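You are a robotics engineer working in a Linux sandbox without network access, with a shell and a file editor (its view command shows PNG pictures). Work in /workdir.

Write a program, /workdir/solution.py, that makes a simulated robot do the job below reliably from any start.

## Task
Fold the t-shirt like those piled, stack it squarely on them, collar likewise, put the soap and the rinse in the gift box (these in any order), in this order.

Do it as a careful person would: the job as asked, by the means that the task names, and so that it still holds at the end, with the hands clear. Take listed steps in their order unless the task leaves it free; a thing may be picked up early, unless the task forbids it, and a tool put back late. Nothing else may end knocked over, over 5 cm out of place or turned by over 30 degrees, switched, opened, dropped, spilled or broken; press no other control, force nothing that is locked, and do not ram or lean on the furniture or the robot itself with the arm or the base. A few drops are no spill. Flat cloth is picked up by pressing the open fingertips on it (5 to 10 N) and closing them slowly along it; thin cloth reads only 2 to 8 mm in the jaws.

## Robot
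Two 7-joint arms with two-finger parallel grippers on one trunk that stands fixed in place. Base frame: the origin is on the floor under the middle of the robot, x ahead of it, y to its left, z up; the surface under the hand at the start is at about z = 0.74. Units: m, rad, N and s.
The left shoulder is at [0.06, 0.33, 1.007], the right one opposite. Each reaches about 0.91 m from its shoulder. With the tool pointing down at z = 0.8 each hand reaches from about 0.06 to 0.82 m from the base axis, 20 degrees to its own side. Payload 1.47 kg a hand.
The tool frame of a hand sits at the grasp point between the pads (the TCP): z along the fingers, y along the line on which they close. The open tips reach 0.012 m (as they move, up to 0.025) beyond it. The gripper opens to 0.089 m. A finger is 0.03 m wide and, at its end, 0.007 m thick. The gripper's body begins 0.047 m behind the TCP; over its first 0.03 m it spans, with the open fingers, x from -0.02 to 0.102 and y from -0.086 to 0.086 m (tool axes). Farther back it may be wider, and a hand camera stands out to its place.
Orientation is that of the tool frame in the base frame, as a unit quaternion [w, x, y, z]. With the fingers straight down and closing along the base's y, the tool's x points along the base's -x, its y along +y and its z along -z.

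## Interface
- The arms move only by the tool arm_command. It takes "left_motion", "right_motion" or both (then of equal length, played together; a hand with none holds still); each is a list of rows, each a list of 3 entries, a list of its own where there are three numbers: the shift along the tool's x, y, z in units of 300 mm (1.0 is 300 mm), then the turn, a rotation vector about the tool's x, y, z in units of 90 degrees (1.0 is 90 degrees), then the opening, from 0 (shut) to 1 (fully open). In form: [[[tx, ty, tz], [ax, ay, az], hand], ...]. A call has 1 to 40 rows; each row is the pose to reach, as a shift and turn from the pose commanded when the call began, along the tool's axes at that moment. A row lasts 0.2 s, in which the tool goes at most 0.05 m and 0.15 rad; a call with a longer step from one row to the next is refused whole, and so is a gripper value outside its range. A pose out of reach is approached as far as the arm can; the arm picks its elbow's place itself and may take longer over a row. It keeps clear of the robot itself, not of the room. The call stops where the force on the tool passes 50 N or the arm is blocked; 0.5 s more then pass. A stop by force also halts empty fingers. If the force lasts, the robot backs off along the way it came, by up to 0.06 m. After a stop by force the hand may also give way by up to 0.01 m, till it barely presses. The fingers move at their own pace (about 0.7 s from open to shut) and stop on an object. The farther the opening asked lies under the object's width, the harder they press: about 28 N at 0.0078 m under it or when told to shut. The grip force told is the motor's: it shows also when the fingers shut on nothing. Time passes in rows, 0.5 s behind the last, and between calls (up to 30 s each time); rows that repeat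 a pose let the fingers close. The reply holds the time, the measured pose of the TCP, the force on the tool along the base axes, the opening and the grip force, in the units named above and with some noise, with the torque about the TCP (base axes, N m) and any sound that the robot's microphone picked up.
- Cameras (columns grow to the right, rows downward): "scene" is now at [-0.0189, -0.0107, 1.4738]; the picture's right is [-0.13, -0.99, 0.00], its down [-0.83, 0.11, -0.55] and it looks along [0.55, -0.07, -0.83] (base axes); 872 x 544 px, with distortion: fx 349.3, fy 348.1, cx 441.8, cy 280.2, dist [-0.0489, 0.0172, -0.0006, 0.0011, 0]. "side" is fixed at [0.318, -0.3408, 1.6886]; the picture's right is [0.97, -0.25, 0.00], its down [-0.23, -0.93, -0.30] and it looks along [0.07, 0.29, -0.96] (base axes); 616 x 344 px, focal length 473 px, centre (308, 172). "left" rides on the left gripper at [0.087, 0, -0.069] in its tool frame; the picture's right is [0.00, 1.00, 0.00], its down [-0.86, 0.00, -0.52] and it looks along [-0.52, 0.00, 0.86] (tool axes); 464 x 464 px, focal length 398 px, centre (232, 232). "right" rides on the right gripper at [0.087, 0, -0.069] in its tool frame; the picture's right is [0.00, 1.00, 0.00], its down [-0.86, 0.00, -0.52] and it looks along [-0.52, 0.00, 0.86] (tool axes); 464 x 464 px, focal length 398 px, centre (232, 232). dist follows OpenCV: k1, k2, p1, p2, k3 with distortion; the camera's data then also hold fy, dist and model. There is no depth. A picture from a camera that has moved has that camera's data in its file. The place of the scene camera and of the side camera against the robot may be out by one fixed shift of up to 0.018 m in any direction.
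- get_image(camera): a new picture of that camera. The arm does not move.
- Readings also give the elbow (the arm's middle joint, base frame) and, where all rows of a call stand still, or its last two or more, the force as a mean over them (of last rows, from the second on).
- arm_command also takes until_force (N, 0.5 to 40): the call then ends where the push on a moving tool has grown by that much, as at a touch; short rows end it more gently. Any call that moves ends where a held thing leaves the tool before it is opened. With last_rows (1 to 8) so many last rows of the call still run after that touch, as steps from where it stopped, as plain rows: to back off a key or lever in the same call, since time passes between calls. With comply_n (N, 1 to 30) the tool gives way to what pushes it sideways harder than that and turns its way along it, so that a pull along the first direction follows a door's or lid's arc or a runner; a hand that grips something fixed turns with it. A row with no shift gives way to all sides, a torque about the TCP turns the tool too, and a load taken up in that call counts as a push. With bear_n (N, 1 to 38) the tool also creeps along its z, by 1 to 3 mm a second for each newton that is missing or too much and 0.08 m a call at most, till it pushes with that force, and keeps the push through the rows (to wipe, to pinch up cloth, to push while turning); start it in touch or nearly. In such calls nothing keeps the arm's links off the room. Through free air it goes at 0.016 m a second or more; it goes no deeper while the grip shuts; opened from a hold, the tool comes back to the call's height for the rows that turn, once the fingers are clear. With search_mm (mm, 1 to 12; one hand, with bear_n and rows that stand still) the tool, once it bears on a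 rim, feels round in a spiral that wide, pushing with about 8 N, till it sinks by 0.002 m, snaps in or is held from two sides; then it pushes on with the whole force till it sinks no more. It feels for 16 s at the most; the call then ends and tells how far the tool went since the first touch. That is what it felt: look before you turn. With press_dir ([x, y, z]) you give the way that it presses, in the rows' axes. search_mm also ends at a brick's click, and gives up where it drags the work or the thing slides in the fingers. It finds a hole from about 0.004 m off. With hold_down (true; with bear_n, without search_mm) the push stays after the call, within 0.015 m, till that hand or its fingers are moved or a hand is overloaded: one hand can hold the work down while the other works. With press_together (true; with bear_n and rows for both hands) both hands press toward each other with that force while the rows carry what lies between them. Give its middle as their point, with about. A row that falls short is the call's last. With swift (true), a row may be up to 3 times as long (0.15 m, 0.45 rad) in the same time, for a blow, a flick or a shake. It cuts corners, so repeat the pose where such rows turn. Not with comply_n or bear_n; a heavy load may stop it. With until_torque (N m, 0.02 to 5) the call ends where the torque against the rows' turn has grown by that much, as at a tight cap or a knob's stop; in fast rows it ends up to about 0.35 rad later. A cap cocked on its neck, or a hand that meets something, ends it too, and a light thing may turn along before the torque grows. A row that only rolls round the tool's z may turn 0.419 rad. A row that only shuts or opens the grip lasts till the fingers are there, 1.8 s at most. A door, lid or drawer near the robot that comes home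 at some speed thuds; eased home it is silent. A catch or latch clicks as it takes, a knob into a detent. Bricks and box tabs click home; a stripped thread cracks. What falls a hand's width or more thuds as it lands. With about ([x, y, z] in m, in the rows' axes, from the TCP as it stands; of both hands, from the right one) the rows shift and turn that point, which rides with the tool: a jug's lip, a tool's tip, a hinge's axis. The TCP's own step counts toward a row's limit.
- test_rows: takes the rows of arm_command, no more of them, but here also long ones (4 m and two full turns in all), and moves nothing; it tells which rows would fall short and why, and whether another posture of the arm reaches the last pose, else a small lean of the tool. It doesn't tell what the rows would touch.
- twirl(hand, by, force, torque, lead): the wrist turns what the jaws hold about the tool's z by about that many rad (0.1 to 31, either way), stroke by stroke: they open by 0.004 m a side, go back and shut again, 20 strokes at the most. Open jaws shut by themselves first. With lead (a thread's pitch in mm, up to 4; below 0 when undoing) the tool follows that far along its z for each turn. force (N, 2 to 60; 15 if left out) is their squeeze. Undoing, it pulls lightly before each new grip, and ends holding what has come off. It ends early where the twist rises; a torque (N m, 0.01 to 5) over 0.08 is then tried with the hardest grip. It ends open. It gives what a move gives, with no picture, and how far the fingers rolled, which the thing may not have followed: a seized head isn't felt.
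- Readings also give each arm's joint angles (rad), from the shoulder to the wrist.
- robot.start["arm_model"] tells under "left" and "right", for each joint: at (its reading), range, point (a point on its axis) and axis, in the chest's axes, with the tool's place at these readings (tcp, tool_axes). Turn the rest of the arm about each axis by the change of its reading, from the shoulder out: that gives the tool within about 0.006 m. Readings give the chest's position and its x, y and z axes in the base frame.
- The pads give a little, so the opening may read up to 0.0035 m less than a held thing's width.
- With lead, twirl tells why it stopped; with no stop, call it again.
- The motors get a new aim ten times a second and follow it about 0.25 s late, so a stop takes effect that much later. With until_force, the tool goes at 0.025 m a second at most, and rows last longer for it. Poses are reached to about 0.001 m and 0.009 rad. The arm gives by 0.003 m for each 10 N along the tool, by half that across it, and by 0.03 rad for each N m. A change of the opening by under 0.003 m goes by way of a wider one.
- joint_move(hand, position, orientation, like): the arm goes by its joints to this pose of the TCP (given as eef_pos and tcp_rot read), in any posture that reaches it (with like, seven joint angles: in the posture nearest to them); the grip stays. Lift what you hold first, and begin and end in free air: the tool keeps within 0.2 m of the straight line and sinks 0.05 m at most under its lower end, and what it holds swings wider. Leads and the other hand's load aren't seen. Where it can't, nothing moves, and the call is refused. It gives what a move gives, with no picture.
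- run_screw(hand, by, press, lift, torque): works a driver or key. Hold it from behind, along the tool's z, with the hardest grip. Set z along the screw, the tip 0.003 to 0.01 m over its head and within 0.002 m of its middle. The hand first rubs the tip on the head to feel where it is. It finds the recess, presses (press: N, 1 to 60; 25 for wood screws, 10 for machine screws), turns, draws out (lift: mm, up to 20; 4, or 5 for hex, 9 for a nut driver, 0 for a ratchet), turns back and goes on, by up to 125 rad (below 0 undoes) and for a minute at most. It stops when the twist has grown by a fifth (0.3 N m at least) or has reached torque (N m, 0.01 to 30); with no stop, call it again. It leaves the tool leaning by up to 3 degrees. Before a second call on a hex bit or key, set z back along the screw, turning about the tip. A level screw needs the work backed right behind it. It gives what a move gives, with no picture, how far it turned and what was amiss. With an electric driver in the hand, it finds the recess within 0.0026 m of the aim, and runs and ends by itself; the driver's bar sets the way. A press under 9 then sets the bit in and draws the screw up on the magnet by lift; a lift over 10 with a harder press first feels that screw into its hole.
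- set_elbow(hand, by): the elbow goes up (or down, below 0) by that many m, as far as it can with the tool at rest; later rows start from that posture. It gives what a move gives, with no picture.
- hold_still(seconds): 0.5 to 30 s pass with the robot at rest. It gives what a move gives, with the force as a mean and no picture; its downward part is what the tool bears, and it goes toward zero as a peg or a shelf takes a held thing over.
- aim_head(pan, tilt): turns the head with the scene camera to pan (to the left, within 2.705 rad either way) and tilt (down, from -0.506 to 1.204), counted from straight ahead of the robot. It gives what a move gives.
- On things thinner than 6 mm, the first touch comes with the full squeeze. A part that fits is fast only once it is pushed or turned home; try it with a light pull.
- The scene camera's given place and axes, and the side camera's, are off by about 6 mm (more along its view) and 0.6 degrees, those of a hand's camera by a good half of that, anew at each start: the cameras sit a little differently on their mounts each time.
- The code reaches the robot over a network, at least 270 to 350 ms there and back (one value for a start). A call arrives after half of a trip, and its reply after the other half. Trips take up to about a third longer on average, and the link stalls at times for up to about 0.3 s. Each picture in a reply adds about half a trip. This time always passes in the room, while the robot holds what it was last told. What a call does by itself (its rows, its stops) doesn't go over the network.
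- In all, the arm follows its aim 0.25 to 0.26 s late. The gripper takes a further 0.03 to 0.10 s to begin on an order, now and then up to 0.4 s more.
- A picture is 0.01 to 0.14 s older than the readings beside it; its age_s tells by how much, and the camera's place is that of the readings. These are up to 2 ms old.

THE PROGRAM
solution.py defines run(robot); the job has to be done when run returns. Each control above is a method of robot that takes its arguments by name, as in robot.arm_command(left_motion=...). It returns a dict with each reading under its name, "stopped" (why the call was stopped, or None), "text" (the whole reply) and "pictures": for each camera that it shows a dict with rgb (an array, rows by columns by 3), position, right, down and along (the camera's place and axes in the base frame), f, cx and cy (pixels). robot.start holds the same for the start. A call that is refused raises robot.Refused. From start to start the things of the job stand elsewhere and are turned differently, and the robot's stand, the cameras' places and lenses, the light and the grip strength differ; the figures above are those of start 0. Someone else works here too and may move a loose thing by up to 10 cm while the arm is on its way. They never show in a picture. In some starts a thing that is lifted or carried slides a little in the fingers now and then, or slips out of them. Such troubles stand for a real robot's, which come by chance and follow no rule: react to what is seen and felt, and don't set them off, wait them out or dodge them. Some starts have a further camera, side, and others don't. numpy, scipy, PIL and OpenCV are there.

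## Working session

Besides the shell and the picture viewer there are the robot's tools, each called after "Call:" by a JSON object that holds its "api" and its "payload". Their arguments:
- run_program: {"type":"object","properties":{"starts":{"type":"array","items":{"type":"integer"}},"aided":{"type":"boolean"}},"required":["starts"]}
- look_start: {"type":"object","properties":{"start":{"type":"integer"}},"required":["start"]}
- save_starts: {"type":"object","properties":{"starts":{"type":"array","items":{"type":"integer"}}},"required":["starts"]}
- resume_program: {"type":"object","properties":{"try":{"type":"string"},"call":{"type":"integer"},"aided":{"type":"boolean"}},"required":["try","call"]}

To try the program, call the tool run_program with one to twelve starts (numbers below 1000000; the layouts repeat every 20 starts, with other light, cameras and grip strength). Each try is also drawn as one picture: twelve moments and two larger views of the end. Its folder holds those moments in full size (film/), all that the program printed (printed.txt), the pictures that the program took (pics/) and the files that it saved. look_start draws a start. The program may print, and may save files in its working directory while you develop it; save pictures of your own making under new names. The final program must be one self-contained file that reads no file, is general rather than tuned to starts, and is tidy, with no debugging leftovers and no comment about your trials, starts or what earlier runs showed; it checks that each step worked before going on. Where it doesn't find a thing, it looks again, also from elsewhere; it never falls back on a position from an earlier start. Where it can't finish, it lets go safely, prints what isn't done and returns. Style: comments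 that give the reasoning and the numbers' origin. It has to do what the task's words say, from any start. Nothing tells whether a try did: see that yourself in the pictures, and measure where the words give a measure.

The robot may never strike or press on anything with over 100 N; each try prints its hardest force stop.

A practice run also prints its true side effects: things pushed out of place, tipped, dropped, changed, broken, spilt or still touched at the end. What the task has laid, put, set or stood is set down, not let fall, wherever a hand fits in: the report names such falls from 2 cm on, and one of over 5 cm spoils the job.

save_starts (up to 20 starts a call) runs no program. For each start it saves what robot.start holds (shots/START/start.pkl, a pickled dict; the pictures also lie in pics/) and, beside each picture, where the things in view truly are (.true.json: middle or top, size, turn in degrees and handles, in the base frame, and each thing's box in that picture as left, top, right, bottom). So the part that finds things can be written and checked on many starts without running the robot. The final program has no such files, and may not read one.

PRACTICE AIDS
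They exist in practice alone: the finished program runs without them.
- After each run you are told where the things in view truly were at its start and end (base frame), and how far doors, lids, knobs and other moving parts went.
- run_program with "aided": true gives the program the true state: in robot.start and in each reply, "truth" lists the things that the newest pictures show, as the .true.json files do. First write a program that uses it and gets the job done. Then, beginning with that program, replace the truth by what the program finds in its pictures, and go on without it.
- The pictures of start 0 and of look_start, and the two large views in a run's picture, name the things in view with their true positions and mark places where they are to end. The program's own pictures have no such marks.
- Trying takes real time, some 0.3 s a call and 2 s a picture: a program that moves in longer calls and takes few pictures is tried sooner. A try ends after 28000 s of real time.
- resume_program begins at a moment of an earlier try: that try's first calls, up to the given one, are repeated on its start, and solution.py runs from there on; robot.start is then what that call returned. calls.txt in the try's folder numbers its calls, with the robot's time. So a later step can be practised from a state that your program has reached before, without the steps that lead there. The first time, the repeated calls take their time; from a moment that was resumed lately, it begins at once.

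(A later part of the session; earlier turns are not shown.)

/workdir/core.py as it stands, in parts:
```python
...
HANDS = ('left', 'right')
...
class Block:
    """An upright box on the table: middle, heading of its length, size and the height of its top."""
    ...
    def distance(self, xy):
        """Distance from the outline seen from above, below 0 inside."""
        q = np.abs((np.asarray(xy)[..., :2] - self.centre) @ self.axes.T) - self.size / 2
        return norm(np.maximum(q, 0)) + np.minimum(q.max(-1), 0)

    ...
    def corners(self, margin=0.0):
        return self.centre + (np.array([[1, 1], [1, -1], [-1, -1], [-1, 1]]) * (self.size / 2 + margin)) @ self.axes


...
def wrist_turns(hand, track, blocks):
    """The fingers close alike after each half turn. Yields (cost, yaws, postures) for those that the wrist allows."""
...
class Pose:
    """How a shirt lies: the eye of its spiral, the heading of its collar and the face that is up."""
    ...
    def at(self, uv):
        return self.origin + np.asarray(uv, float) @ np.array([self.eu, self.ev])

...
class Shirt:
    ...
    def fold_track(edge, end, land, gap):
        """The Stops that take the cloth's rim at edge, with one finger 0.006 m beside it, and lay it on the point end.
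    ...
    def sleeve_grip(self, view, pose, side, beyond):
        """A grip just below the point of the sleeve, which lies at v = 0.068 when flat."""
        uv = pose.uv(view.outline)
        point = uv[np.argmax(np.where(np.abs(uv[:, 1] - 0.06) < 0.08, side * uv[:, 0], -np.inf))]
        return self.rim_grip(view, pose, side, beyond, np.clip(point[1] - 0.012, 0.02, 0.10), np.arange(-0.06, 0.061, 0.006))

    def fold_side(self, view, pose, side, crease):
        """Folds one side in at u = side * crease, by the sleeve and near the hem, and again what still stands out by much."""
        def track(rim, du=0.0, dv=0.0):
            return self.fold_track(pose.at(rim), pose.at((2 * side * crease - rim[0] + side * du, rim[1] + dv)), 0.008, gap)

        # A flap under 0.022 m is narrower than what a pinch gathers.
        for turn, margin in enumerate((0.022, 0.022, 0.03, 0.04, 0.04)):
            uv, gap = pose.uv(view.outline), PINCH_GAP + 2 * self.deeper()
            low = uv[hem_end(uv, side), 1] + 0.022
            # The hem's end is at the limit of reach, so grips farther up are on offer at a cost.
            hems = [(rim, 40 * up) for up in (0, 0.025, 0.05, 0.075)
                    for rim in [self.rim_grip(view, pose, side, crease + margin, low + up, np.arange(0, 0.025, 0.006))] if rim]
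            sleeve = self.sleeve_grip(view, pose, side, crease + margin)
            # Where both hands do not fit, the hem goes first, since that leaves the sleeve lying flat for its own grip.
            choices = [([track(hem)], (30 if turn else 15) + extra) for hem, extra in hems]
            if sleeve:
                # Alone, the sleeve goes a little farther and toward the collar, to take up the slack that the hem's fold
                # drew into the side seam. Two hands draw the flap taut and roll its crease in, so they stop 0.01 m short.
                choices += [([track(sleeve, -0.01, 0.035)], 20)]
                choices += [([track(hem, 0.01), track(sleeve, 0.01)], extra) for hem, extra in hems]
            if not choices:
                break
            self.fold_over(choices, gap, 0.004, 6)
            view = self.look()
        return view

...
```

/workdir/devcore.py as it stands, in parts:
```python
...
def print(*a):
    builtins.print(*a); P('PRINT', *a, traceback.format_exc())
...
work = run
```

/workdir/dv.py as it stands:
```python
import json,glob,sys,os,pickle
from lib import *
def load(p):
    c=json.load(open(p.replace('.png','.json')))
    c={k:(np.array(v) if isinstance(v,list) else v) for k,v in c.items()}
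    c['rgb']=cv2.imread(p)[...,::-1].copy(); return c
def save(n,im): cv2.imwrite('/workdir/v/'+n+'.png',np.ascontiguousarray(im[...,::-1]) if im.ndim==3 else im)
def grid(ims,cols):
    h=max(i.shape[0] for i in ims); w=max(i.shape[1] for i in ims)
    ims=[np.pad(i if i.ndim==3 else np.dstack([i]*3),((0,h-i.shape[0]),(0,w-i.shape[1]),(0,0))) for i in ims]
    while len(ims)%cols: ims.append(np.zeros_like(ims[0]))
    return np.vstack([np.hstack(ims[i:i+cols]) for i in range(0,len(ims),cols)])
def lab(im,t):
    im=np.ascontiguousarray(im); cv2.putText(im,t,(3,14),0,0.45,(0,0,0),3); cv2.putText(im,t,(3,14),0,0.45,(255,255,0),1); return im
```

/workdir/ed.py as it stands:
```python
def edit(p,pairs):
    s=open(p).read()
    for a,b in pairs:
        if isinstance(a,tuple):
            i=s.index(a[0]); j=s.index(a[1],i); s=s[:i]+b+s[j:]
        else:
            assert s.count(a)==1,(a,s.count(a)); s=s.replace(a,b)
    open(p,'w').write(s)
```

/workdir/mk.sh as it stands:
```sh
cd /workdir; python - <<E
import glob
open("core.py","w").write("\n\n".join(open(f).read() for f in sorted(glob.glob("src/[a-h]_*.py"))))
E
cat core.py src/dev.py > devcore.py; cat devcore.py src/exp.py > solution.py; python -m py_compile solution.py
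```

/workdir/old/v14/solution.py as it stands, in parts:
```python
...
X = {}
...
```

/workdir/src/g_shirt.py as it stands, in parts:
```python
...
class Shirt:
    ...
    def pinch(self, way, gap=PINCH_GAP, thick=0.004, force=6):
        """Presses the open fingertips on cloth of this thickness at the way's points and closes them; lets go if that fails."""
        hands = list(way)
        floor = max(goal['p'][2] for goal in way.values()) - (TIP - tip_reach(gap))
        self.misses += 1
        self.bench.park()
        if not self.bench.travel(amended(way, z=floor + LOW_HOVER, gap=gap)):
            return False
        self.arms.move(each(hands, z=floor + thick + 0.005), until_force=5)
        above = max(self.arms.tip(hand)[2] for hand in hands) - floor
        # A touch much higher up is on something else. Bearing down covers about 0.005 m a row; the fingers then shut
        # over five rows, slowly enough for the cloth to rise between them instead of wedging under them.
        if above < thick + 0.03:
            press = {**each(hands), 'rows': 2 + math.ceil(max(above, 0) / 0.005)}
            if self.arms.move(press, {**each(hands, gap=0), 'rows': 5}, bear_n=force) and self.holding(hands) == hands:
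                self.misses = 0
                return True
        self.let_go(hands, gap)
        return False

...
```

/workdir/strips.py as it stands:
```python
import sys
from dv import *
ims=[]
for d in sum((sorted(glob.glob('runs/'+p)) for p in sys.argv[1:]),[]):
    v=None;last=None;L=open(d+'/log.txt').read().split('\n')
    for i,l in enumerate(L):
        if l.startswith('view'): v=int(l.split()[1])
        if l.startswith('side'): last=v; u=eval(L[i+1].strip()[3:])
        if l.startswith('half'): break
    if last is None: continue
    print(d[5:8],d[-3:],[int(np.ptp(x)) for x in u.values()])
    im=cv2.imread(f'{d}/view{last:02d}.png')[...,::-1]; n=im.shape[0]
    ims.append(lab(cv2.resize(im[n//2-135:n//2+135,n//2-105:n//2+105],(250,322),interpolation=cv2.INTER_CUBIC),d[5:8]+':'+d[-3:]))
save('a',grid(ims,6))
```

View /workdir/v/a.png

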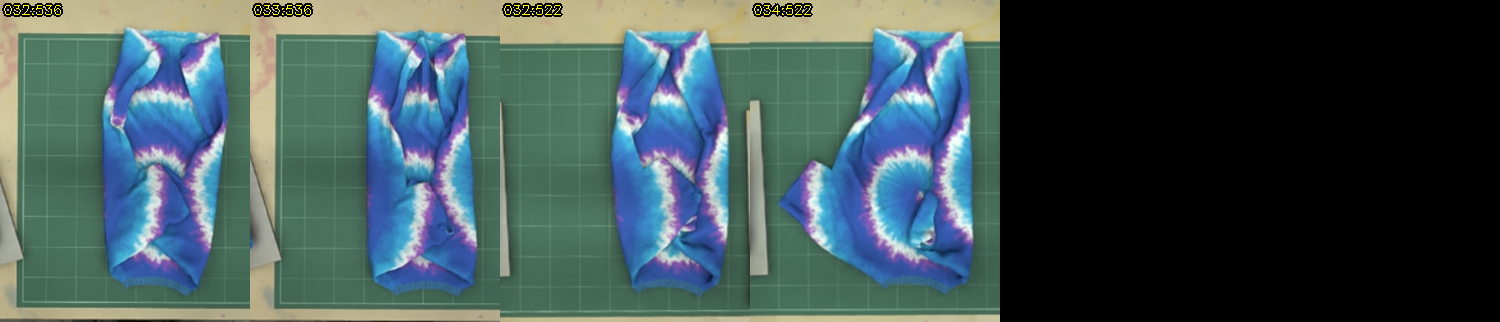

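```bash
cd /workdir && cat > t20.py <<'E'
import math,numpy as np,re,itertools
from core import *
B=lambda c,a,s,t:Block(c,math.radians(a),s,t)
things=None
for l in open('runs/032_start522/log.txt'):
    if l.startswith('flat'): break
    if l.startswith('survey'): things=eval(l[l.index('{'):],dict(Block=B))
    if l.startswith('located'): things[l[8:l.index(' Block')]]=eval(l[l.index('Block'):],dict(Block=B))
print(things['pile'].centre,things['pile'].corners())
pose=Pose([0.5141,-0.1744],math.radians(178.5),1)
for u in (0.241,0.236,0.23,0.22):
  for dv in (0,0.035):
    tr=Shirt.fold_track(pose.at((u,0.02)),pose.at((2*0.0995-u-0.01,0.02+dv)),0.008,0.04)
    o=[]
    for h in HANDS:
        for c,y,p in wrist_turns(h,tr,list(things.values())): o.append((h[0],round(y[0],1),[round(float(x[2][0]),1) for x in p][:3]))
    print(u,dv,tr[0].point.round(3),round(float(things['pile'].distance(tr[0].point)),3),o)
E
python t20.py
```

```text
Traceback (most recent call last):
  File "/workdir/t20.py", line 8, in <module>
    if l.startswith('located'): things[l[8:l.index(' Block')]]=eval(l[l.index('Block'):],dict(Block=B))
                                ~~~~~~^^^^^^^^^^^^^^^^^^^^^^^^
TypeError: 'NoneType' object does not support item assignment
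```

```bash
cd /workdir && sed -i 's/^things=None/things={}/' t20.py && python t20.py
```

```text
[0.516  0.2058] [[0.62326723 0.31465767]
 [0.63991912 0.11635559]
 [0.40873277 0.09694233]
 [0.39208088 0.29524441]]
0.241 0 [0.5   0.053 0.742] 0.051 [('l', -0.0, [1004.8, 0.0, 0.0]), ('l', 3.1, [1004.8, 0.0, 0.0]), ('r', 3.1, [1004.8, 0.0, 0.0])]
0.241 0.035 [0.498 0.053 0.742] 0.051 [('l', -0.1, [1004.8, 0.0, 0.0]), ('l', 3.0, [1004.8, 0.0, 0.0]), ('r', 3.0, [1004.8, 0.0, 0.0]), ('r', 6.1, [1004.8, 0.0, 0.0])]
0.236 0 [0.5   0.048 0.742] 0.056 [('l', -0.0, [4.3, 0.0, 0.0]), ('l', 3.1, [4.3, 0.0, 0.0]), ('r', 3.1, [4.3, 0.0, 0.0])]
0.236 0.035 [0.498 0.048 0.742] 0.056 [('l', -0.1, [4.1, 0.0, 0.0]), ('l', 3.0, [4.1, 0.0, 0.0]), ('r', 3.0, [4.1, 0.0, 0.0]), ('r', 6.1, [4.1, 0.0, 0.0])]
0.23 0 [0.5   0.042 0.742] 0.062 [('l', -0.0, [3.4, 0.0, 0.0]), ('l', 3.1, [3.4, 0.0, 0.0]), ('r', 3.1, [3.4, 0.0, 0.0])]
0.23 0.035 [0.498 0.042 0.742] 0.062 [('l', -0.2, [3.1, 0.0, 0.0]), ('l', 3.0, [3.1, 0.0, 0.0]), ('r', 3.0, [3.1, 0.0, 0.0]), ('r', 6.1, [3.1, 0.0, 0.0])]
0.22 0 [0.499 0.032 0.742] 0.072 [('l', -0.0, [1.6, 0.0, 0.0]), ('l', 3.1, [1.6, 0.0, 0.0]), ('r', 3.1, [1.6, 0.0, 0.0])]
0.22 0.035 [0.498 0.032 0.742] 0.072 [('l', -0.2, [1.2, 0.0, 0.0]), ('l', 3.0, [1.2, 0.0, 0.0]), ('r', 3.0, [1.2, 0.0, 0.0]), ('r', 6.1, [1.2, 0.0, 0.0])]
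```

```bash
cd /workdir && python - <<'E'
from ed import edit
edit('src/g_shirt.py',[
("""        def track(rim, du=0.0, dv=0.0):
            return self.fold_track(pose.at(rim), pose.at((2 * side * crease - rim[0] + side * du, rim[1] + dv)), 0.008, gap)
""","""        def track(rim, pull=0.0):
            # A taut flap rolls its crease in, so the rim is laid 0.008 m short of its mirror image.
            return self.fold_track(pose.at(rim), pose.at((side * (2 * crease + 0.008) - rim[0], rim[1] + pull)), 0.008, gap)
"""),
(("            sleeve = self.sleeve_grip(view, pose, side, crease + margin)\n","            if not choices:"),
"""            # Beside the pile, the fingers' links may need the sleeve's grip a little farther in.
            rim = self.sleeve_grip(view, pose, side, crease + margin)
            sleeves = [((rim[0] - side * inside, rim[1]), 500 * inside) for inside in (0, 0.008) if rim]
            choices = [([track(hem), track(sleeve)], a + b) for (hem, a), (sleeve, b) in itertools.product(hems, sleeves)]
            # Where both hands do not fit, the hem goes first, since that leaves the sleeve lying flat for its own grip.
            # It draws the sleeve about 0.03 m after it; pulled back by that much, the side seam lies straight again.
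            choices += [([track(hem)], (30 if turn else 15) + extra) for hem, extra in hems]
            choices += [([track(sleeve, 0.035)], 20 + extra) for sleeve, extra in sleeves]
"""),
])
E
sh mk.sh; sed -n '/def fold_side/,/return view/p' core.py
```

```text
    def fold_side(self, view, pose, side, crease):
        """Folds one side in at u = side * crease, by the sleeve and near the hem, and again what still stands out by much."""
        def track(rim, pull=0.0):
            # A taut flap rolls its crease in, so the rim is laid 0.008 m short of its mirror image.
            return self.fold_track(pose.at(rim), pose.at((side * (2 * crease + 0.008) - rim[0], rim[1] + pull)), 0.008, gap)

        # A flap under 0.022 m is narrower than what a pinch gathers.
        for turn, margin in enumerate((0.022, 0.022, 0.03, 0.04, 0.04)):
            uv, gap = pose.uv(view.outline), PINCH_GAP + 2 * self.deeper()
            low = uv[hem_end(uv, side), 1] + 0.022
            # The hem's end is at the limit of reach, so grips farther up are on offer at a cost.
            hems = [(rim, 40 * up) for up in (0, 0.025, 0.05, 0.075)
                    for rim in [self.rim_grip(view, pose, side, crease + margin, low + up, np.arange(0, 0.025, 0.006))] if rim]
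            # Beside the pile, the fingers' links may need the sleeve's grip a little farther in.
            rim = self.sleeve_grip(view, pose, side, crease + margin)
            sleeves = [((rim[0] - side * inside, rim[1]), 500 * inside) for inside in (0, 0.008) if rim]
            choices = [([track(hem), track(sleeve)], a + b) for (hem, a), (sleeve, b) in itertools.product(hems, sleeves)]
            # Where both hands do not fit, the hem goes first, since that leaves the sleeve lying flat for its own grip.
            # It draws the sleeve about 0.03 m after it; pulled back by that much, the side seam lies straight again.
            choices += [([track(hem)], (30 if turn else 15) + extra) for hem, extra in hems]
            choices += [([track(sleeve, 0.035)], 20 + extra) for sleeve, extra in sleeves]
            if not choices:
                break
            self.fold_over(choices, gap, 0.004, 6)
            view = self.look()
        return view
```

Call:
{"api": "resume_program", "payload": {"try": "032_start522", "call": 93, "aided": true}}

```text
start 522: the program ran to its end; ended at 311 s after 38 calls; force stops 0; side effects: none; picture: runs/035_start522/film.png
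truly, at the start (base frame, m): tie-dyed t-shirt middle [0.555, -0.084, 0.772], its own corners (two of the hem, then the upper outer ends) [[0.634, -0.079, 0.741], [0.562, -0.088, 0.741], [0.506, 0.014, 0.741], [0.61, -0.161, 0.741]], the middle of its top edge [0.471, -0.062, 0.745], 21% lying open; soap middle [0.632, -0.292, 0.758], turned 132.0 degrees; gift box top [0.431, -0.393, 0.753], turned -89.0 degrees; rinse middle [0.666, -0.431, 0.785], turned -140.0 degrees; gift box middle [0.431, -0.393, 0.766], turned -89.0 degrees; gift board middle [0.501, -0.392, 0.744], turned -89.0 degrees; folded stock shirt middle [0.525, 0.205, 0.801], turned -87.0 degrees; bandana middle [0.686, -0.56, 0.765], its own corners [[0.665, -0.58, 0.741], [0.592, -0.507, 0.747], [0.672, -0.609, 0.765], [0.809, -0.566, 0.741]], 17% lying open; folded stock shirt middle [0.524, 0.199, 0.78], turned -86.0 degrees; folded stock shirt middle [0.536, 0.206, 0.759], turned -89.0 degrees; market board middle [0.529, 0.204, 0.744], turned -87.0 degrees
truly, at the end (base frame, m): tie-dyed t-shirt middle [0.562, -0.194, 0.749], its own corners (two of the hem, then the upper outer ends) [[0.781, -0.158, 0.756], [0.758, -0.186, 0.767], [0.45, -0.227, 0.753], [0.467, -0.206, 0.765]], the middle of its top edge [0.366, -0.201, 0.744], 51% lying open; soap middle [0.352, -0.638, 0.752], turned -50.0 degrees; gift box top [0.429, -0.455, 0.753], turned -90.0 degrees; rinse middle [0.435, -0.58, 0.776], turned -140.0 degrees; bandana middle [0.686, -0.56, 0.765], its own corners [[0.665, -0.58, 0.741], [0.592, -0.507, 0.747], [0.672, -0.609, 0.765], [0.809, -0.566, 0.741]], 17% lying open; gift board middle [0.501, -0.392, 0.744], turned -89.0 degrees; gift box middle [0.429, -0.455, 0.766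], turned -90.0 degrees
```

Call:
{"api": "resume_program", "payload": {"try": "032_start536", "call": 66, "aided": true}}

```text
start 536: the program ran to its end; ended at 266 s after 46 calls; force stops 0; side effects: none; picture: runs/036_start536/film.png
truly, at the start (base frame, m): tie-dyed t-shirt middle [0.611, -0.016, 0.772], its own corners (two of the hem, then the upper outer ends) [[0.532, -0.02, 0.741], [0.604, -0.012, 0.741], [0.66, -0.114, 0.741], [0.556, 0.061, 0.741]], the middle of its top edge [0.695, -0.038, 0.745], 20% lying open; soap middle [0.711, -0.371, 0.761], turned 47.0 degrees; gift box top [0.519, -0.339, 0.753], turned -89.0 degrees; rinse middle [0.698, -0.204, 0.758], turned -178.0 degrees; gift box middle [0.519, -0.339, 0.766], turned -89.0 degrees; gift board middle [0.589, -0.337, 0.744], turned -89.0 degrees; bandana middle [0.736, -0.51, 0.765], its own corners [[0.715, -0.53, 0.741], [0.642, -0.457, 0.747], [0.722, -0.559, 0.765], [0.859, -0.516, 0.741]], 17% lying open
truly, at the end (base frame, m): tie-dyed t-shirt middle [0.602, -0.022, 0.749], its own corners (two of the hem, then the upper outer ends) [[0.803, -0.027, 0.755], [0.8, -0.062, 0.756], [0.494, -0.018, 0.752], [0.499, -0.052, 0.751]], the middle of its top edge [0.407, -0.013, 0.742], 52% lying open; soap middle [0.711, -0.371, 0.761], turned 47.0 degrees; gift box top [0.519, -0.339, 0.753], turned -89.0 degrees; rinse middle [0.526, -0.479, 0.758], turned 0.0 degrees; bandana middle [0.736, -0.51, 0.765], its own corners [[0.715, -0.53, 0.741], [0.642, -0.457, 0.747], [0.722, -0.559, 0.765], [0.859, -0.516, 0.741]], 17% lying open; gift board middle [0.589, -0.337, 0.744], turned -89.0 degrees; gift box middle [0.519, -0.339, 0.766], turned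 -89.0 degrees
```

```bash
cd /workdir && python strips.py '032_start522' '035_*' '032_start536' '036_*'
```

```text
032 522 [156, 178, 192, 200, 192, 184, 168]
035 522 [152, 163, 171, 180, 188, 194, 194]
032 536 [170, 200, 212, 203, 194, 182, 172]
036 536 [174, 181, 182, 189, 190, 193, 192]
```

View /workdir/v/a.png

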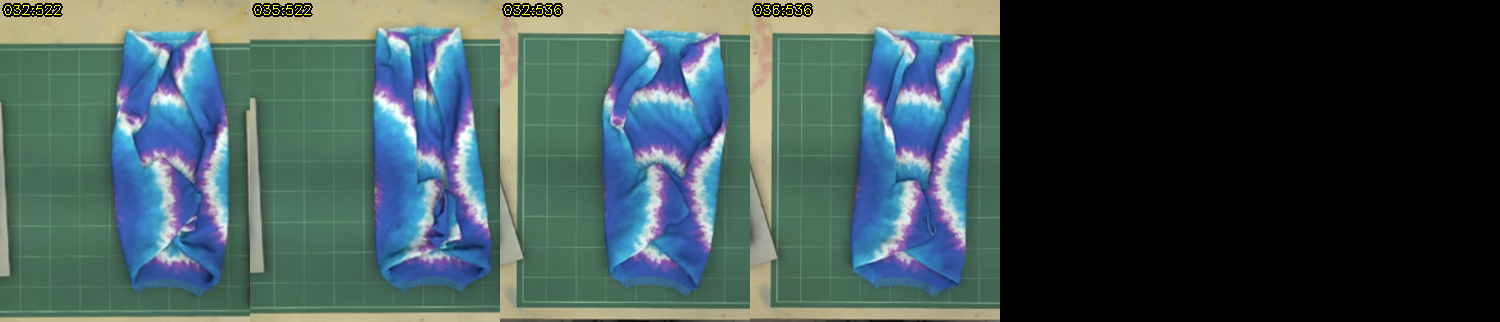

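```bash
cd /workdir && python - <<'E'
from ed import edit
edit('src/g_shirt.py',[
("""        # A touch much higher up is on something else. Bearing down covers about 0.005 m a row; the fingers then shut
        # over five rows, slowly enough for the cloth to rise between them instead of wedging under them.
""","""        # A touch much higher up is on something else. Bearing down covers about 0.005 m a row; the fingers then take
        # five rows to shut, so that the push can give way to the cloth that they gather.
"""),
])
E
cat > src/exp.py <<'E'
def run(robot):
    X.update(limit=4500)
    work(robot)
E
sh mk.sh
```

```text
(no output)
```

Call:
{"api": "run_program", "payload": {"starts": [540,541,542,544,546,547,548,549,550,551,554,556], "aided": true}}

```text
start 540: the program ran to its end; ended at 390 s after 164 calls; force stops 0; side effects: none; picture: runs/037_start540/film.png
truly, at the start (base frame, m): tie-dyed t-shirt middle [0.455, 0.016, 0.772], its own corners (two of the hem, then the upper outer ends) [[0.534, 0.02, 0.741], [0.462, 0.012, 0.741], [0.406, 0.114, 0.741], [0.51, -0.061, 0.741]], the middle of its top edge [0.371, 0.038, 0.745], 21% lying open; soap middle [0.541, -0.335, 0.761], turned -105.0 degrees; gift box top [0.348, -0.294, 0.753], turned -93.0 degrees; rinse middle [0.579, -0.168, 0.758], turned 179.0 degrees; gift box middle [0.348, -0.294, 0.766], turned -93.0 degrees; gift board middle [0.418, -0.297, 0.744], turned -93.0 degrees; bandana middle [0.586, -0.46, 0.765], its own corners [[0.565, -0.48, 0.741], [0.492, -0.407, 0.747], [0.572, -0.509, 0.765], [0.708, -0.466, 0.741]], 17% lying open
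truly, at the end (base frame, m): tie-dyed t-shirt middle [0.418, 0.392, 0.825], its own corners (two of the hem, then the upper outer ends) [[0.528, 0.389, 0.823], [0.486, 0.333, 0.828], [0.41, 0.311, 0.824], [0.476, 0.45, 0.82]], the middle of its top edge [0.513, 0.328, 0.816], 27% lying open; soap middle [0.394, -0.301, 0.765], turned 176.0 degrees; gift box top [0.348, -0.294, 0.753], turned -93.0 degrees; rinse middle [0.324, -0.291, 0.771], turned 177.0 degrees; bandana middle [0.586, -0.46, 0.765], its own corners [[0.565, -0.48, 0.741], [0.492, -0.407, 0.747], [0.572, -0.509, 0.765], [0.708, -0.466, 0.741]], 17% lying open; folded stock shirt middle [0.422, 0.398, 0.801], turned -114.0 degrees; folded stock shirt middle [0.419, 0.393, 0.78], turned -113.0 degrees; folded stock shirt middle [0.428, 0.397, 0.759], turned -115.0 degrees; market board middle [0.426, 0.395, 0.744], turned -114.0 degrees; gift board middle [0.418, -0.297, 0.744], turned -93.0 degrees; gift box middle [0.348, -0.294, 0.766], turned -93.0 degrees

start 541: the program ran to its end; ended at 392 s after 168 calls; force stops 0; side effects: none; picture: runs/037_start541/film.png
truly, at the start (base frame, m): tie-dyed t-shirt middle [0.511, 0.084, 0.772], its own corners (two of the hem, then the upper outer ends) [[0.432, 0.08, 0.741], [0.504, 0.088, 0.741], [0.56, -0.014, 0.741], [0.456, 0.161, 0.741]], the middle of its top edge [0.595, 0.062, 0.745], 20% lying open; soap middle [0.6, -0.248, 0.761], turned -6.0 degrees; gift box top [0.428, -0.24, 0.753], turned -91.0 degrees; rinse middle [0.615, -0.181, 0.785], turned 94.0 degrees; gift box middle [0.428, -0.24, 0.766], turned -91.0 degrees; gift board middle [0.498, -0.242, 0.744], turned -91.0 degrees; bandana middle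 [0.636, -0.41, 0.765], its own corners [[0.615, -0.43, 0.741], [0.542, -0.357, 0.747], [0.622, -0.459, 0.765], [0.758, -0.416, 0.741]], 17% lying open
truly, at the end (base frame, m): tie-dyed t-shirt middle [0.475, 0.437, 0.826], its own corners (two of the hem, then the upper outer ends) [[0.531, 0.483, 0.821], [0.539, 0.46, 0.83], [0.528, 0.391, 0.817], [0.451, 0.497, 0.827]], the middle of its top edge [0.587, 0.488, 0.813], 28% lying open; soap middle [0.397, -0.251, 0.765], turned -90.0 degrees; gift box top [0.428, -0.24, 0.753], turned -91.0 degrees; rinse middle [0.462, -0.229, 0.789], turned 98.0 degrees; bandana middle [0.636, -0.41, 0.765], its own corners [[0.615, -0.43, 0.741], [0.542, -0.357, 0.747], [0.622, -0.459, 0.765], [0.758, -0.416, 0.741]], 17% lying open; folded stock shirt middle [0.483, 0.439, 0.801], turned -64.0 degrees; folded stock shirt middle [0.485, 0.433, 0.78], turned -63.0 degrees; folded stock shirt middle [0.492, 0.438, 0.759], turned -66.0 degrees; market board middle [0.488, 0.44, 0.744], turned -64.0 degrees; gift board middle [0.498, -0.242, 0.744], turned -91.0 degrees; gift box middle [0.428, -0.24, 0.766], turned -91.0 degrees

start 542: the program ran to its end; ended at 840 s after 332 calls; force stops 0; side effects: none; picture: runs/037_start542/film.png
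truly, at the start (base frame, m): tie-dyed t-shirt middle [0.555, -0.084, 0.772], its own corners (two of the hem, then the upper outer ends) [[0.634, -0.08, 0.741], [0.562, -0.088, 0.741], [0.506, 0.014, 0.741], [0.61, -0.161, 0.741]], the middle of its top edge [0.471, -0.062, 0.745], 21% lying open; soap middle [0.631, -0.292, 0.758], turned 132.0 degrees; gift box top [0.43, -0.394, 0.753], turned -89.0 degrees; rinse middle [0.665, -0.432, 0.785], turned -140.0 degrees; gift box middle [0.43, -0.394, 0.766], turned -89.0 degrees; folded stock shirt middle [0.525, 0.205, 0.801], turned -87.0 degrees; gift board middle [0.5, -0.392, 0.744], turned -89.0 degrees; folded stock shirt middle [0.524, 0.199, 0.78], turned -86.0 degrees; folded stock shirt middle [0.536, 0.206, 0.759], turned -89.0 degrees
truly, at the end (base frame, m): tie-dyed t-shirt middle [0.516, 0.212, 0.825], its own corners (two of the hem, then the upper outer ends) [[0.6, 0.257, 0.825], [0.587, 0.159, 0.822], [0.54, 0.17, 0.816], [0.553, 0.263, 0.828]], the middle of its top edge [0.633, 0.234, 0.817], 29% lying open; soap middle [0.458, -0.402, 0.765], turned 90.0 degrees; gift box top [0.43, -0.393, 0.753], turned -90.0 degrees; rinse middle [0.396, -0.378, 0.789], turned -117.0 degrees; bandana middle [0.686, -0.56, 0.765], its own corners [[0.665, -0.58, 0.741], [0.592, -0.507, 0.747], [0.672, -0.609, 0.765], [0.808, -0.566, 0.741]], 17% lying open; gift board middle [0.501, -0.392, 0.744], turned -89.0 degrees; folded stock shirt middle [0.525, 0.205, 0.801], turned -87.0 degrees; gift box middle [0.43, -0.393, 0.766], turned -90.0 degrees; folded stock shirt middle [0.524, 0.199, 0.78], turned -86.0 degrees; folded stock shirt middle [0.536, 0.206, 0.759], turned -89.0 degrees; market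 board middle [0.529, 0.204, 0.744], turned -87.0 degrees

start 544: the program ran to its end; ended at 435 s after 179 calls; force stops 0; side effects: none; picture: runs/037_start544/film.png
truly, at the start (base frame, m): tie-dyed t-shirt middle [0.461, 0.034, 0.772], its own corners (two of the hem, then the upper outer ends) [[0.382, 0.03, 0.741], [0.454, 0.038, 0.741], [0.51, -0.064, 0.741], [0.406, 0.111, 0.741]], the middle of its top edge [0.545, 0.012, 0.745], 20% lying open; soap middle [0.454, -0.135, 0.752], turned 34.0 degrees; gift box top [0.354, -0.31, 0.753], turned -88.0 degrees; rinse middle [0.472, -0.336, 0.785], turned -168.0 degrees; bandana middle [0.586, -0.46, 0.765], its own corners [[0.565, -0.48, 0.741], [0.492, -0.407, 0.747], [0.572, -0.509, 0.765], [0.708, -0.466, 0.741]], 17% lying open; gift box middle [0.354, -0.31, 0.766], turned -88.0 degrees; gift board middle [0.424, -0.308, 0.744], turned -88.0 degrees; folded stock shirt middle [0.421, 0.337, 0.801], turned -68.0 degrees
truly, at the end (base frame, m): tie-dyed t-shirt middle [0.417, 0.336, 0.824], its own corners (two of the hem, then the upper outer ends) [[0.488, 0.4, 0.821], [0.505, 0.344, 0.822], [0.464, 0.309, 0.822], [0.432, 0.375, 0.821]], the middle of its top edge [0.517, 0.38, 0.813], 28% lying open; soap middle [0.322, -0.313, 0.765], turned 91.0 degrees; gift box top [0.356, -0.295, 0.753], turned -89.0 degrees; rinse middle [0.39, -0.303, 0.789], turned -168.0 degrees; bandana middle [0.586, -0.46, 0.765], its own corners [[0.565, -0.48, 0.741], [0.492, -0.407, 0.747], [0.572, -0.509, 0.765], [0.708, -0.466, 0.741]], 17% lying open; folded stock shirt middle [0.421, 0.337, 0.801], turned -68.0 degrees; folded stock shirt middle [0.422, 0.332, 0.78],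 turned -67.0 degrees; folded stock shirt middle [0.43, 0.339, 0.759], turned -70.0 degrees; market board middle [0.426, 0.338, 0.744], turned -69.0 degrees; gift board middle [0.426, -0.294, 0.744], turned -89.0 degrees; gift box middle [0.356, -0.295, 0.766], turned -89.0 degrees

start 546: the program ran to its end; ended at 400 s after 181 calls; force stops 0; side effects: none; picture: runs/037_start546/film.png
truly, at the start (base frame, m): tie-dyed t-shirt middle [0.455, 0.016, 0.772], its own corners (two of the hem, then the upper outer ends) [[0.534, 0.02, 0.741], [0.462, 0.012, 0.741], [0.406, 0.114, 0.741], [0.51, -0.061, 0.741]], the middle of its top edge [0.371, 0.038, 0.745], 21% lying open; soap middle [0.596, -0.292, 0.759], turned -88.0 degrees; gift box top [0.348, -0.274, 0.753], turned -88.0 degrees; rinse middle [0.564, -0.218, 0.785], turned -61.0 degrees; bandana middle [0.586, -0.46, 0.765], its own corners [[0.565, -0.48, 0.741], [0.492, -0.407, 0.747], [0.572, -0.509, 0.765], [0.708, -0.466, 0.741]], 17% lying open; gift board middle [0.418, -0.271, 0.744], turned -88.0 degrees; gift box middle [0.348, -0.274, 0.766], turned -88.0 degrees
truly, at the end (base frame, m): tie-dyed t-shirt middle [0.419, 0.415, 0.826], its own corners (two of the hem, then the upper outer ends) [[0.535, 0.435, 0.82], [0.5, 0.376, 0.828], [0.379, 0.366, 0.822], [0.464, 0.403, 0.82]], the middle of its top edge [0.524, 0.392, 0.82], 27% lying open; soap middle [0.312, -0.268, 0.765], turned -89.0 degrees; gift box top [0.347, -0.253, 0.753], turned -89.0 degrees; rinse middle [0.381, -0.248, 0.789], turned -38.0 degrees; bandana middle [0.586, -0.46, 0.765], its own corners [[0.565, -0.48, 0.741], [0.492, -0.407, 0.747], [0.572, -0.509, 0.765], [0.708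, -0.466, 0.741]], 17% lying open; folded stock shirt middle [0.423, 0.417, 0.801], turned -109.0 degrees; folded stock shirt middle [0.42, 0.411, 0.78], turned -107.0 degrees; folded stock shirt middle [0.43, 0.413, 0.759], turned -110.0 degrees; market board middle [0.427, 0.414, 0.744], turned -109.0 degrees; gift board middle [0.417, -0.252, 0.744], turned -89.0 degrees; gift box middle [0.347, -0.253, 0.766], turned -89.0 degrees

start 547: the program ran to its end; ended at 403 s after 172 calls; force stops 0; side effects: none; picture: runs/037_start547/film.png
truly, at the start (base frame, m): tie-dyed t-shirt middle [0.555, -0.084, 0.772], its own corners (two of the hem, then the upper outer ends) [[0.634, -0.08, 0.741], [0.562, -0.088, 0.741], [0.506, 0.014, 0.741], [0.61, -0.161, 0.741]], the middle of its top edge [0.471, -0.062, 0.745], 21% lying open; soap middle [0.658, -0.454, 0.761], turned 30.0 degrees; gift box top [0.463, -0.406, 0.753], turned -88.0 degrees; rinse middle [0.657, -0.297, 0.776], turned 76.0 degrees; gift box middle [0.463, -0.406, 0.766], turned -88.0 degrees; gift board middle [0.533, -0.403, 0.744], turned -88.0 degrees; bandana middle [0.686, -0.56, 0.765], its own corners [[0.665, -0.58, 0.741], [0.592, -0.507, 0.747], [0.672, -0.609, 0.765], [0.808, -0.566, 0.741]], 17% lying open
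truly, at the end (base frame, m): tie-dyed t-shirt middle [0.533, 0.321, 0.824], its own corners (two of the hem, then the upper outer ends) [[0.616, 0.369, 0.825], [0.612, 0.272, 0.823], [0.57, 0.309, 0.827], [0.561, 0.366, 0.82]], the middle of its top edge [0.646, 0.313, 0.813], 30% lying open; soap middle [0.433, -0.423, 0.765], turned 92.0 degrees; gift box top [0.463, -0.406, 0.753], turned -88.0 degrees; rinse middle [0.5, -0.412, 0.789], turned 100.0 degrees; folded stock shirt middle [0.539, 0.322, 0.801], turned -92.0 degrees; folded stock shirt middle [0.539, 0.316, 0.78], turned -91.0 degrees; bandana middle [0.686, -0.56, 0.765], its own corners [[0.665, -0.58, 0.741], [0.592, -0.507, 0.747], [0.672, -0.609, 0.765], [0.808, -0.566, 0.741]], 17% lying open; folded stock shirt middle [0.549, 0.318, 0.759], turned -94.0 degrees; gift board middle [0.533, -0.403, 0.744], turned -88.0 degrees; market board middle [0.544, 0.321, 0.744], turned -92.0 degrees; gift box middle [0.463, -0.406, 0.766], turned -88.0 degrees

start 548: the program ran to its end; ended at 467 s after 190 calls; force stops 0; side effects: none; picture: runs/037_start548/film.png
truly, at the start (base frame, m): tie-dyed t-shirt middle [0.455, -0.034, 0.772], its own corners (two of the hem, then the upper outer ends) [[0.534, -0.029, 0.741], [0.462, -0.038, 0.741], [0.406, 0.064, 0.741], [0.51, -0.111, 0.741]], the middle of its top edge [0.371, -0.012, 0.745], 21% lying open; soap middle [0.586, -0.302, 0.758], turned -127.0 degrees; gift box top [0.332, -0.334, 0.753], turned -92.0 degrees; rinse middle [0.398, -0.469, 0.758], turned 174.0 degrees; gift box middle [0.332, -0.334, 0.766], turned -92.0 degrees; gift board middle [0.402, -0.337, 0.744], turned -92.0 degrees; bandana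 middle [0.586, -0.51, 0.765], its own corners [[0.565, -0.53, 0.741], [0.492, -0.457, 0.747], [0.572, -0.559, 0.765], [0.709, -0.516, 0.741]], 17% lying open
truly, at the end (base frame, m): tie-dyed t-shirt middle [0.443, 0.361, 0.824], its own corners (two of the hem, then the upper outer ends) [[0.522, 0.351, 0.818], [0.451, 0.29, 0.816], [0.479, 0.297, 0.829], [0.501, 0.382, 0.825]], the middle of its top edge [0.563, 0.331, 0.81], 31% lying open; soap middle [0.305, -0.338, 0.765], turned -88.0 degrees; gift box top [0.339, -0.322, 0.753], turned -89.0 degrees; rinse middle [0.374, -0.322, 0.771], turned 2.0 degrees; bandana middle [0.586, -0.51, 0.765], its own corners [[0.565, -0.53, 0.741], [0.492, -0.457, 0.747], [0.572, -0.559, 0.765], [0.709, -0.516, 0.741]], 17% lying open; folded stock shirt middle [0.437, 0.366, 0.801], turned -115.0 degrees; folded stock shirt middle [0.434, 0.361, 0.78], turned -114.0 degrees; folded stock shirt middle [0.443, 0.366, 0.759], turned -116.0 degrees; market board middle [0.44, 0.363, 0.744], turned -115.0 degrees; gift board middle [0.409, -0.32, 0.744], turned -89.0 degrees; gift box middle [0.339, -0.322, 0.766], turned -89.0 degrees

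start 549: the program ran to its end; ended at 446 s after 201 calls; force stops 0; side effects: none; picture: runs/037_start549/film.png
truly, at the start (base frame, m): tie-dyed t-shirt middle [0.561, -0.066, 0.772], its own corners (two of the hem, then the upper outer ends) [[0.482, -0.07, 0.741], [0.554, -0.062, 0.741], [0.61, -0.164, 0.741], [0.506, 0.011, 0.741]], the middle of its top edge [0.645, -0.088, 0.745], 20% lying open; soap middle [0.696, -0.449, 0.758], turned 87.0 degrees; gift box top [0.446, -0.399, 0.753], turned -93.0 degrees; rinse middle [0.599, -0.464, 0.785], turned -41.0 degrees; folded stock shirt middle [0.506, 0.214, 0.801], turned -106.0 degrees; folded stock shirt middle [0.503, 0.208, 0.78], turned -105.0 degrees; folded stock shirt middle [0.513, 0.209, 0.759], turned -108.0 degrees; market board middle [0.509, 0.211, 0.744], turned -106.0 degrees; gift box middle [0.446, -0.399, 0.766], turned -93.0 degrees; gift board middle [0.516, -0.403, 0.744], turned -93.0 degrees
truly, at the end (base frame, m): tie-dyed t-shirt middle [0.498, 0.216, 0.824], its own corners (two of the hem, then the upper outer ends) [[0.588, 0.218, 0.824], [0.561, 0.159, 0.821], [0.536, 0.213, 0.819], [0.555, 0.263, 0.821]], the middle of its top edge [0.603, 0.196, 0.813], 28% lying open; soap middle [0.489, -0.403, 0.765], turned 174.0 degrees; gift box top [0.446, -0.397, 0.753], turned -94.0 degrees; rinse middle [0.426, -0.392, 0.789], turned 44.0 degrees; bandana middle [0.686, -0.56, 0.765], its own corners [[0.665, -0.58, 0.741], [0.592, -0.507, 0.747], [0.672, -0.609, 0.765], [0.809, -0.566, 0.741]], 17% lying open; gift board middle [0.516, -0.403, 0.744], turned -93.0 degrees; gift box middle [0.446, -0.397, 0.766], turned -94.0 degrees; folded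 stock shirt middle [0.504, 0.214, 0.801], turned -106.0 degrees; folded stock shirt middle [0.501, 0.209, 0.78], turned -105.0 degrees; folded stock shirt middle [0.511, 0.209, 0.759], turned -108.0 degrees; market board middle [0.509, 0.211, 0.744], turned -106.0 degrees

start 550: the program ran to its end; ended at 414 s after 178 calls; force stops 0; side effects: none; picture: runs/037_start550/film.png
truly, at the start (base frame, m): tie-dyed t-shirt middle [0.461, -0.066, 0.772], its own corners (two of the hem, then the upper outer ends) [[0.382, -0.07, 0.741], [0.454, -0.062, 0.741], [0.51, -0.164, 0.741], [0.406, 0.011, 0.741]], the middle of its top edge [0.545, -0.088, 0.745], 20% lying open; soap middle [0.458, -0.242, 0.752], turned 67.0 degrees; gift box top [0.372, -0.39, 0.753], turned -93.0 degrees; rinse middle [0.489, -0.342, 0.785], turned -112.0 degrees; gift box middle [0.372, -0.39, 0.766], turned -93.0 degrees; gift board middle [0.442, -0.394, 0.744], turned -93.0 degrees; bandana middle [0.586, -0.56, 0.765], its own corners [[0.565, -0.58, 0.741], [0.492, -0.507, 0.747], [0.572, -0.609, 0.765], [0.708, -0.566, 0.741]], 17% lying open; folded stock shirt middle [0.414, 0.282, 0.801], turned -81.0 degrees; folded stock shirt middle [0.414, 0.276, 0.78], turned -80.0 degrees; folded stock shirt middle [0.425, 0.288, 0.759], turned -82.0 degrees; market board middle [0.418, 0.282, 0.744], turned -81.0 degrees
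truly, at the end (base frame, m): tie-dyed t-shirt middle [0.404, 0.28, 0.825], its own corners (two of the hem, then the upper outer ends) [[0.487, 0.328, 0.822], [0.479, 0.282, 0.825], [0.428, 0.245, 0.829], [0.422, 0.332, 0.821]], the middle of its top edge [0.513, 0.285, 0.813], 27% lying open; soap middle [0.4, -0.405, 0.765], turned 87.0 degrees; gift box top [0.372, -0.389, 0.753], turned -93.0 degrees; rinse middle [0.337, -0.393, 0.789], turned -93.0 degrees; bandana middle [0.586, -0.56, 0.765], its own corners [[0.565, -0.58, 0.741], [0.492, -0.507, 0.747], [0.572, -0.609, 0.765], [0.708, -0.566, 0.741]], 17% lying open; gift board middle [0.442, -0.394, 0.744], turned -93.0 degrees; folded stock shirt middle [0.413, 0.282, 0.801], turned -81.0 degrees; folded stock shirt middle [0.414, 0.276, 0.78], turned -80.0 degrees; folded stock shirt middle [0.425, 0.288, 0.759], turned -82.0 degrees; gift box middle [0.372, -0.389, 0.766], turned -93.0 degrees; market board middle [0.418, 0.282, 0.744], turned -81.0 degrees

start 551: the program ran to its end; ended at 440 s after 202 calls; force stops 0; side effects: none; picture: runs/037_start551/film.png
truly, at the start (base frame, m): tie-dyed t-shirt middle [0.461, 0.084, 0.772], its own corners (two of the hem, then the upper outer ends) [[0.382, 0.08, 0.741], [0.454, 0.088, 0.741], [0.51, -0.014, 0.741], [0.406, 0.161, 0.741]], the middle of its top edge [0.545, 0.062, 0.745], 20% lying open; soap middle [0.471, -0.241, 0.761], turned -74.0 degrees; gift box top [0.476, -0.123, 0.75], turned -80.0 degrees; rinse middle [0.705, -0.3, 0.776], turned -85.0 degrees; gift box middle [0.476, -0.122, 0.763], turned -80.0 degrees; gift board middle [0.403, -0.243, 0.744], turned -92.0 degrees; bandana middle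 [0.586, -0.41, 0.765], its own corners [[0.565, -0.43, 0.741], [0.492, -0.357, 0.747], [0.572, -0.459, 0.765], [0.708, -0.416, 0.741]], 17% lying open; folded stock shirt middle [0.401, 0.429, 0.801], turned -107.0 degrees; folded stock shirt middle [0.399, 0.424, 0.78], turned -106.0 degrees; folded stock shirt middle [0.408, 0.424, 0.759], turned -108.0 degrees; market board middle [0.405, 0.427, 0.744], turned -107.0 degrees
truly, at the end (base frame, m): tie-dyed t-shirt middle [0.393, 0.435, 0.824], its own corners (two of the hem, then the upper outer ends) [[0.506, 0.501, 0.823], [0.454, 0.404, 0.822], [0.397, 0.364, 0.823], [0.432, 0.443, 0.822]], the middle of its top edge [0.494, 0.393, 0.813], 28% lying open; soap middle [0.453, -0.146, 0.763], turned -80.0 degrees; gift box top [0.478, -0.126, 0.75], turned -80.0 degrees; rinse middle [0.516, -0.128, 0.786], turned -72.0 degrees; bandana middle [0.586, -0.41, 0.765], its own corners [[0.565, -0.43, 0.741], [0.492, -0.357, 0.747], [0.572, -0.459, 0.765], [0.708, -0.416, 0.741]], 17% lying open; folded stock shirt middle [0.401, 0.429, 0.801], turned -107.0 degrees; folded stock shirt middle [0.399, 0.424, 0.78], turned -106.0 degrees; folded stock shirt middle [0.408, 0.424, 0.759], turned -108.0 degrees; market board middle [0.405, 0.427, 0.744], turned -107.0 degrees; gift board middle [0.403, -0.243, 0.744], turned -92.0 degrees; gift box middle [0.478, -0.125, 0.763], turned -80.0 degrees

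start 554: the program ran to its end; ended at 569 s after 263 calls; force stops 0; side effects: none; picture: runs/037_start554/film.png
truly, at the start (base frame, m): tie-dyed t-shirt middle [0.555, -0.084, 0.772], its own corners (two of the hem, then the upper outer ends) [[0.634, -0.08, 0.741], [0.562, -0.088, 0.741], [0.506, 0.014, 0.741], [0.61, -0.161, 0.741]], the middle of its top edge [0.471, -0.062, 0.745], 21% lying open; soap middle [0.682, -0.353, 0.761], turned 8.0 degrees; gift box top [0.524, -0.321, 0.753], turned -179.0 degrees; rinse middle [0.65, -0.227, 0.776], turned 119.0 degrees; gift board middle [0.518, -0.383, 0.744], turned -90.0 degrees; gift box middle [0.524, -0.321, 0.766], turned -179.0 degrees; folded stock shirt middle [0.522, 0.219, 0.801], turned -97.0 degrees; folded stock shirt middle [0.52, 0.213, 0.78], turned -95.0 degrees; bandana middle [0.686, -0.56, 0.765], its own corners [[0.665, -0.58, 0.741], [0.592, -0.507, 0.747], [0.672, -0.609, 0.765], [0.808, -0.566, 0.741]], 17% lying open; folded stock shirt middle [0.53, 0.211, 0.759], turned -98.0 degrees; market board middle [0.526, 0.217, 0.744], turned -97.0 degrees
truly, at the end (base frame, m): tie-dyed t-shirt middle [0.515, 0.222, 0.824], its own corners (two of the hem, then the upper outer ends) [[0.609, 0.27, 0.816], [0.572, 0.187, 0.818], [0.584, 0.201, 0.82], [0.554, 0.243, 0.824]], the middle of its top edge [0.636, 0.223, 0.813], 32% lying open; soap middle [0.542, -0.352, 0.765], turned 0.0 degrees; gift box top [0.526, -0.322, 0.753], turned -180.0 degrees; rinse middle [0.534, -0.289, 0.789], turned -134.0 degrees; bandana middle [0.686, -0.56, 0.765], its own corners [[0.665, -0.58, 0.741], [0.592, -0.507, 0.747], [0.672, -0.609, 0.765], [0.808,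 -0.566, 0.741]], 17% lying open; gift box middle [0.526, -0.322, 0.766], turned -180.0 degrees; gift board middle [0.518, -0.383, 0.744], turned -90.0 degrees; folded stock shirt middle [0.522, 0.219, 0.801], turned -97.0 degrees; folded stock shirt middle [0.52, 0.213, 0.78], turned -95.0 degrees; folded stock shirt middle [0.53, 0.211, 0.759], turned -98.0 degrees; market board middle [0.526, 0.217, 0.744], turned -97.0 degrees

start 556: the program ran to its end; ended at 430 s after 182 calls; force stops 0; side effects: none; picture: runs/037_start556/film.png
truly, at the start (base frame, m): tie-dyed t-shirt middle [0.611, -0.016, 0.772], its own corners (two of the hem, then the upper outer ends) [[0.532, -0.02, 0.741], [0.604, -0.012, 0.741], [0.66, -0.114, 0.741], [0.556, 0.061, 0.741]], the middle of its top edge [0.695, -0.038, 0.745], 20% lying open; soap middle [0.711, -0.371, 0.761], turned 47.0 degrees; gift box top [0.519, -0.339, 0.753], turned -89.0 degrees; rinse middle [0.698, -0.204, 0.758], turned -178.0 degrees; gift box middle [0.519, -0.339, 0.766], turned -89.0 degrees; gift board middle [0.589, -0.337, 0.744], turned -89.0 degrees; bandana middle [0.736, -0.51, 0.765], its own corners [[0.715, -0.53, 0.741], [0.642, -0.457, 0.747], [0.722, -0.559, 0.765], [0.859, -0.516, 0.741]], 17% lying open; folded stock shirt middle [0.551, 0.356, 0.801], turned -72.0 degrees; folded stock shirt middle [0.552, 0.351, 0.78], turned -71.0 degrees; folded stock shirt middle [0.561, 0.361, 0.759], turned -74.0 degrees; market board middle [0.556, 0.357, 0.744], turned -73.0 degrees
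truly, at the end (base frame, m): tie-dyed t-shirt middle [0.543, 0.353, 0.825], its own corners (two of the hem, then the upper outer ends) [[0.593, 0.409, 0.818], [0.618, 0.365, 0.827], [0.554, 0.36, 0.829], [0.543, 0.41, 0.829]], the middle of its top edge [0.658, 0.377, 0.813], 31% lying open; soap middle [0.546, -0.354, 0.765], turned 88.0 degrees; gift box top [0.514, -0.339, 0.753], turned -89.0 degrees; rinse middle [0.474, -0.317, 0.771], turned 180.0 degrees; folded stock shirt middle [0.551, 0.356, 0.801], turned -72.0 degrees; folded stock shirt middle [0.552, 0.351, 0.78], turned -71.0 degrees; bandana middle [0.736, -0.51, 0.765], its own corners [[0.715, -0.53, 0.741], [0.642, -0.457, 0.747], [0.722, -0.559, 0.765], [0.859, -0.516, 0.741]], 17% lying open; folded stock shirt middle [0.561, 0.361, 0.759], turned -74.0 degrees; gift board middle [0.589, -0.337, 0.744], turned -89.0 degrees; market board middle [0.556, 0.357, 0.744], turned -73.0 degrees; gift box middle [0.514, -0.339, 0.766], turned -89.0 degrees
```

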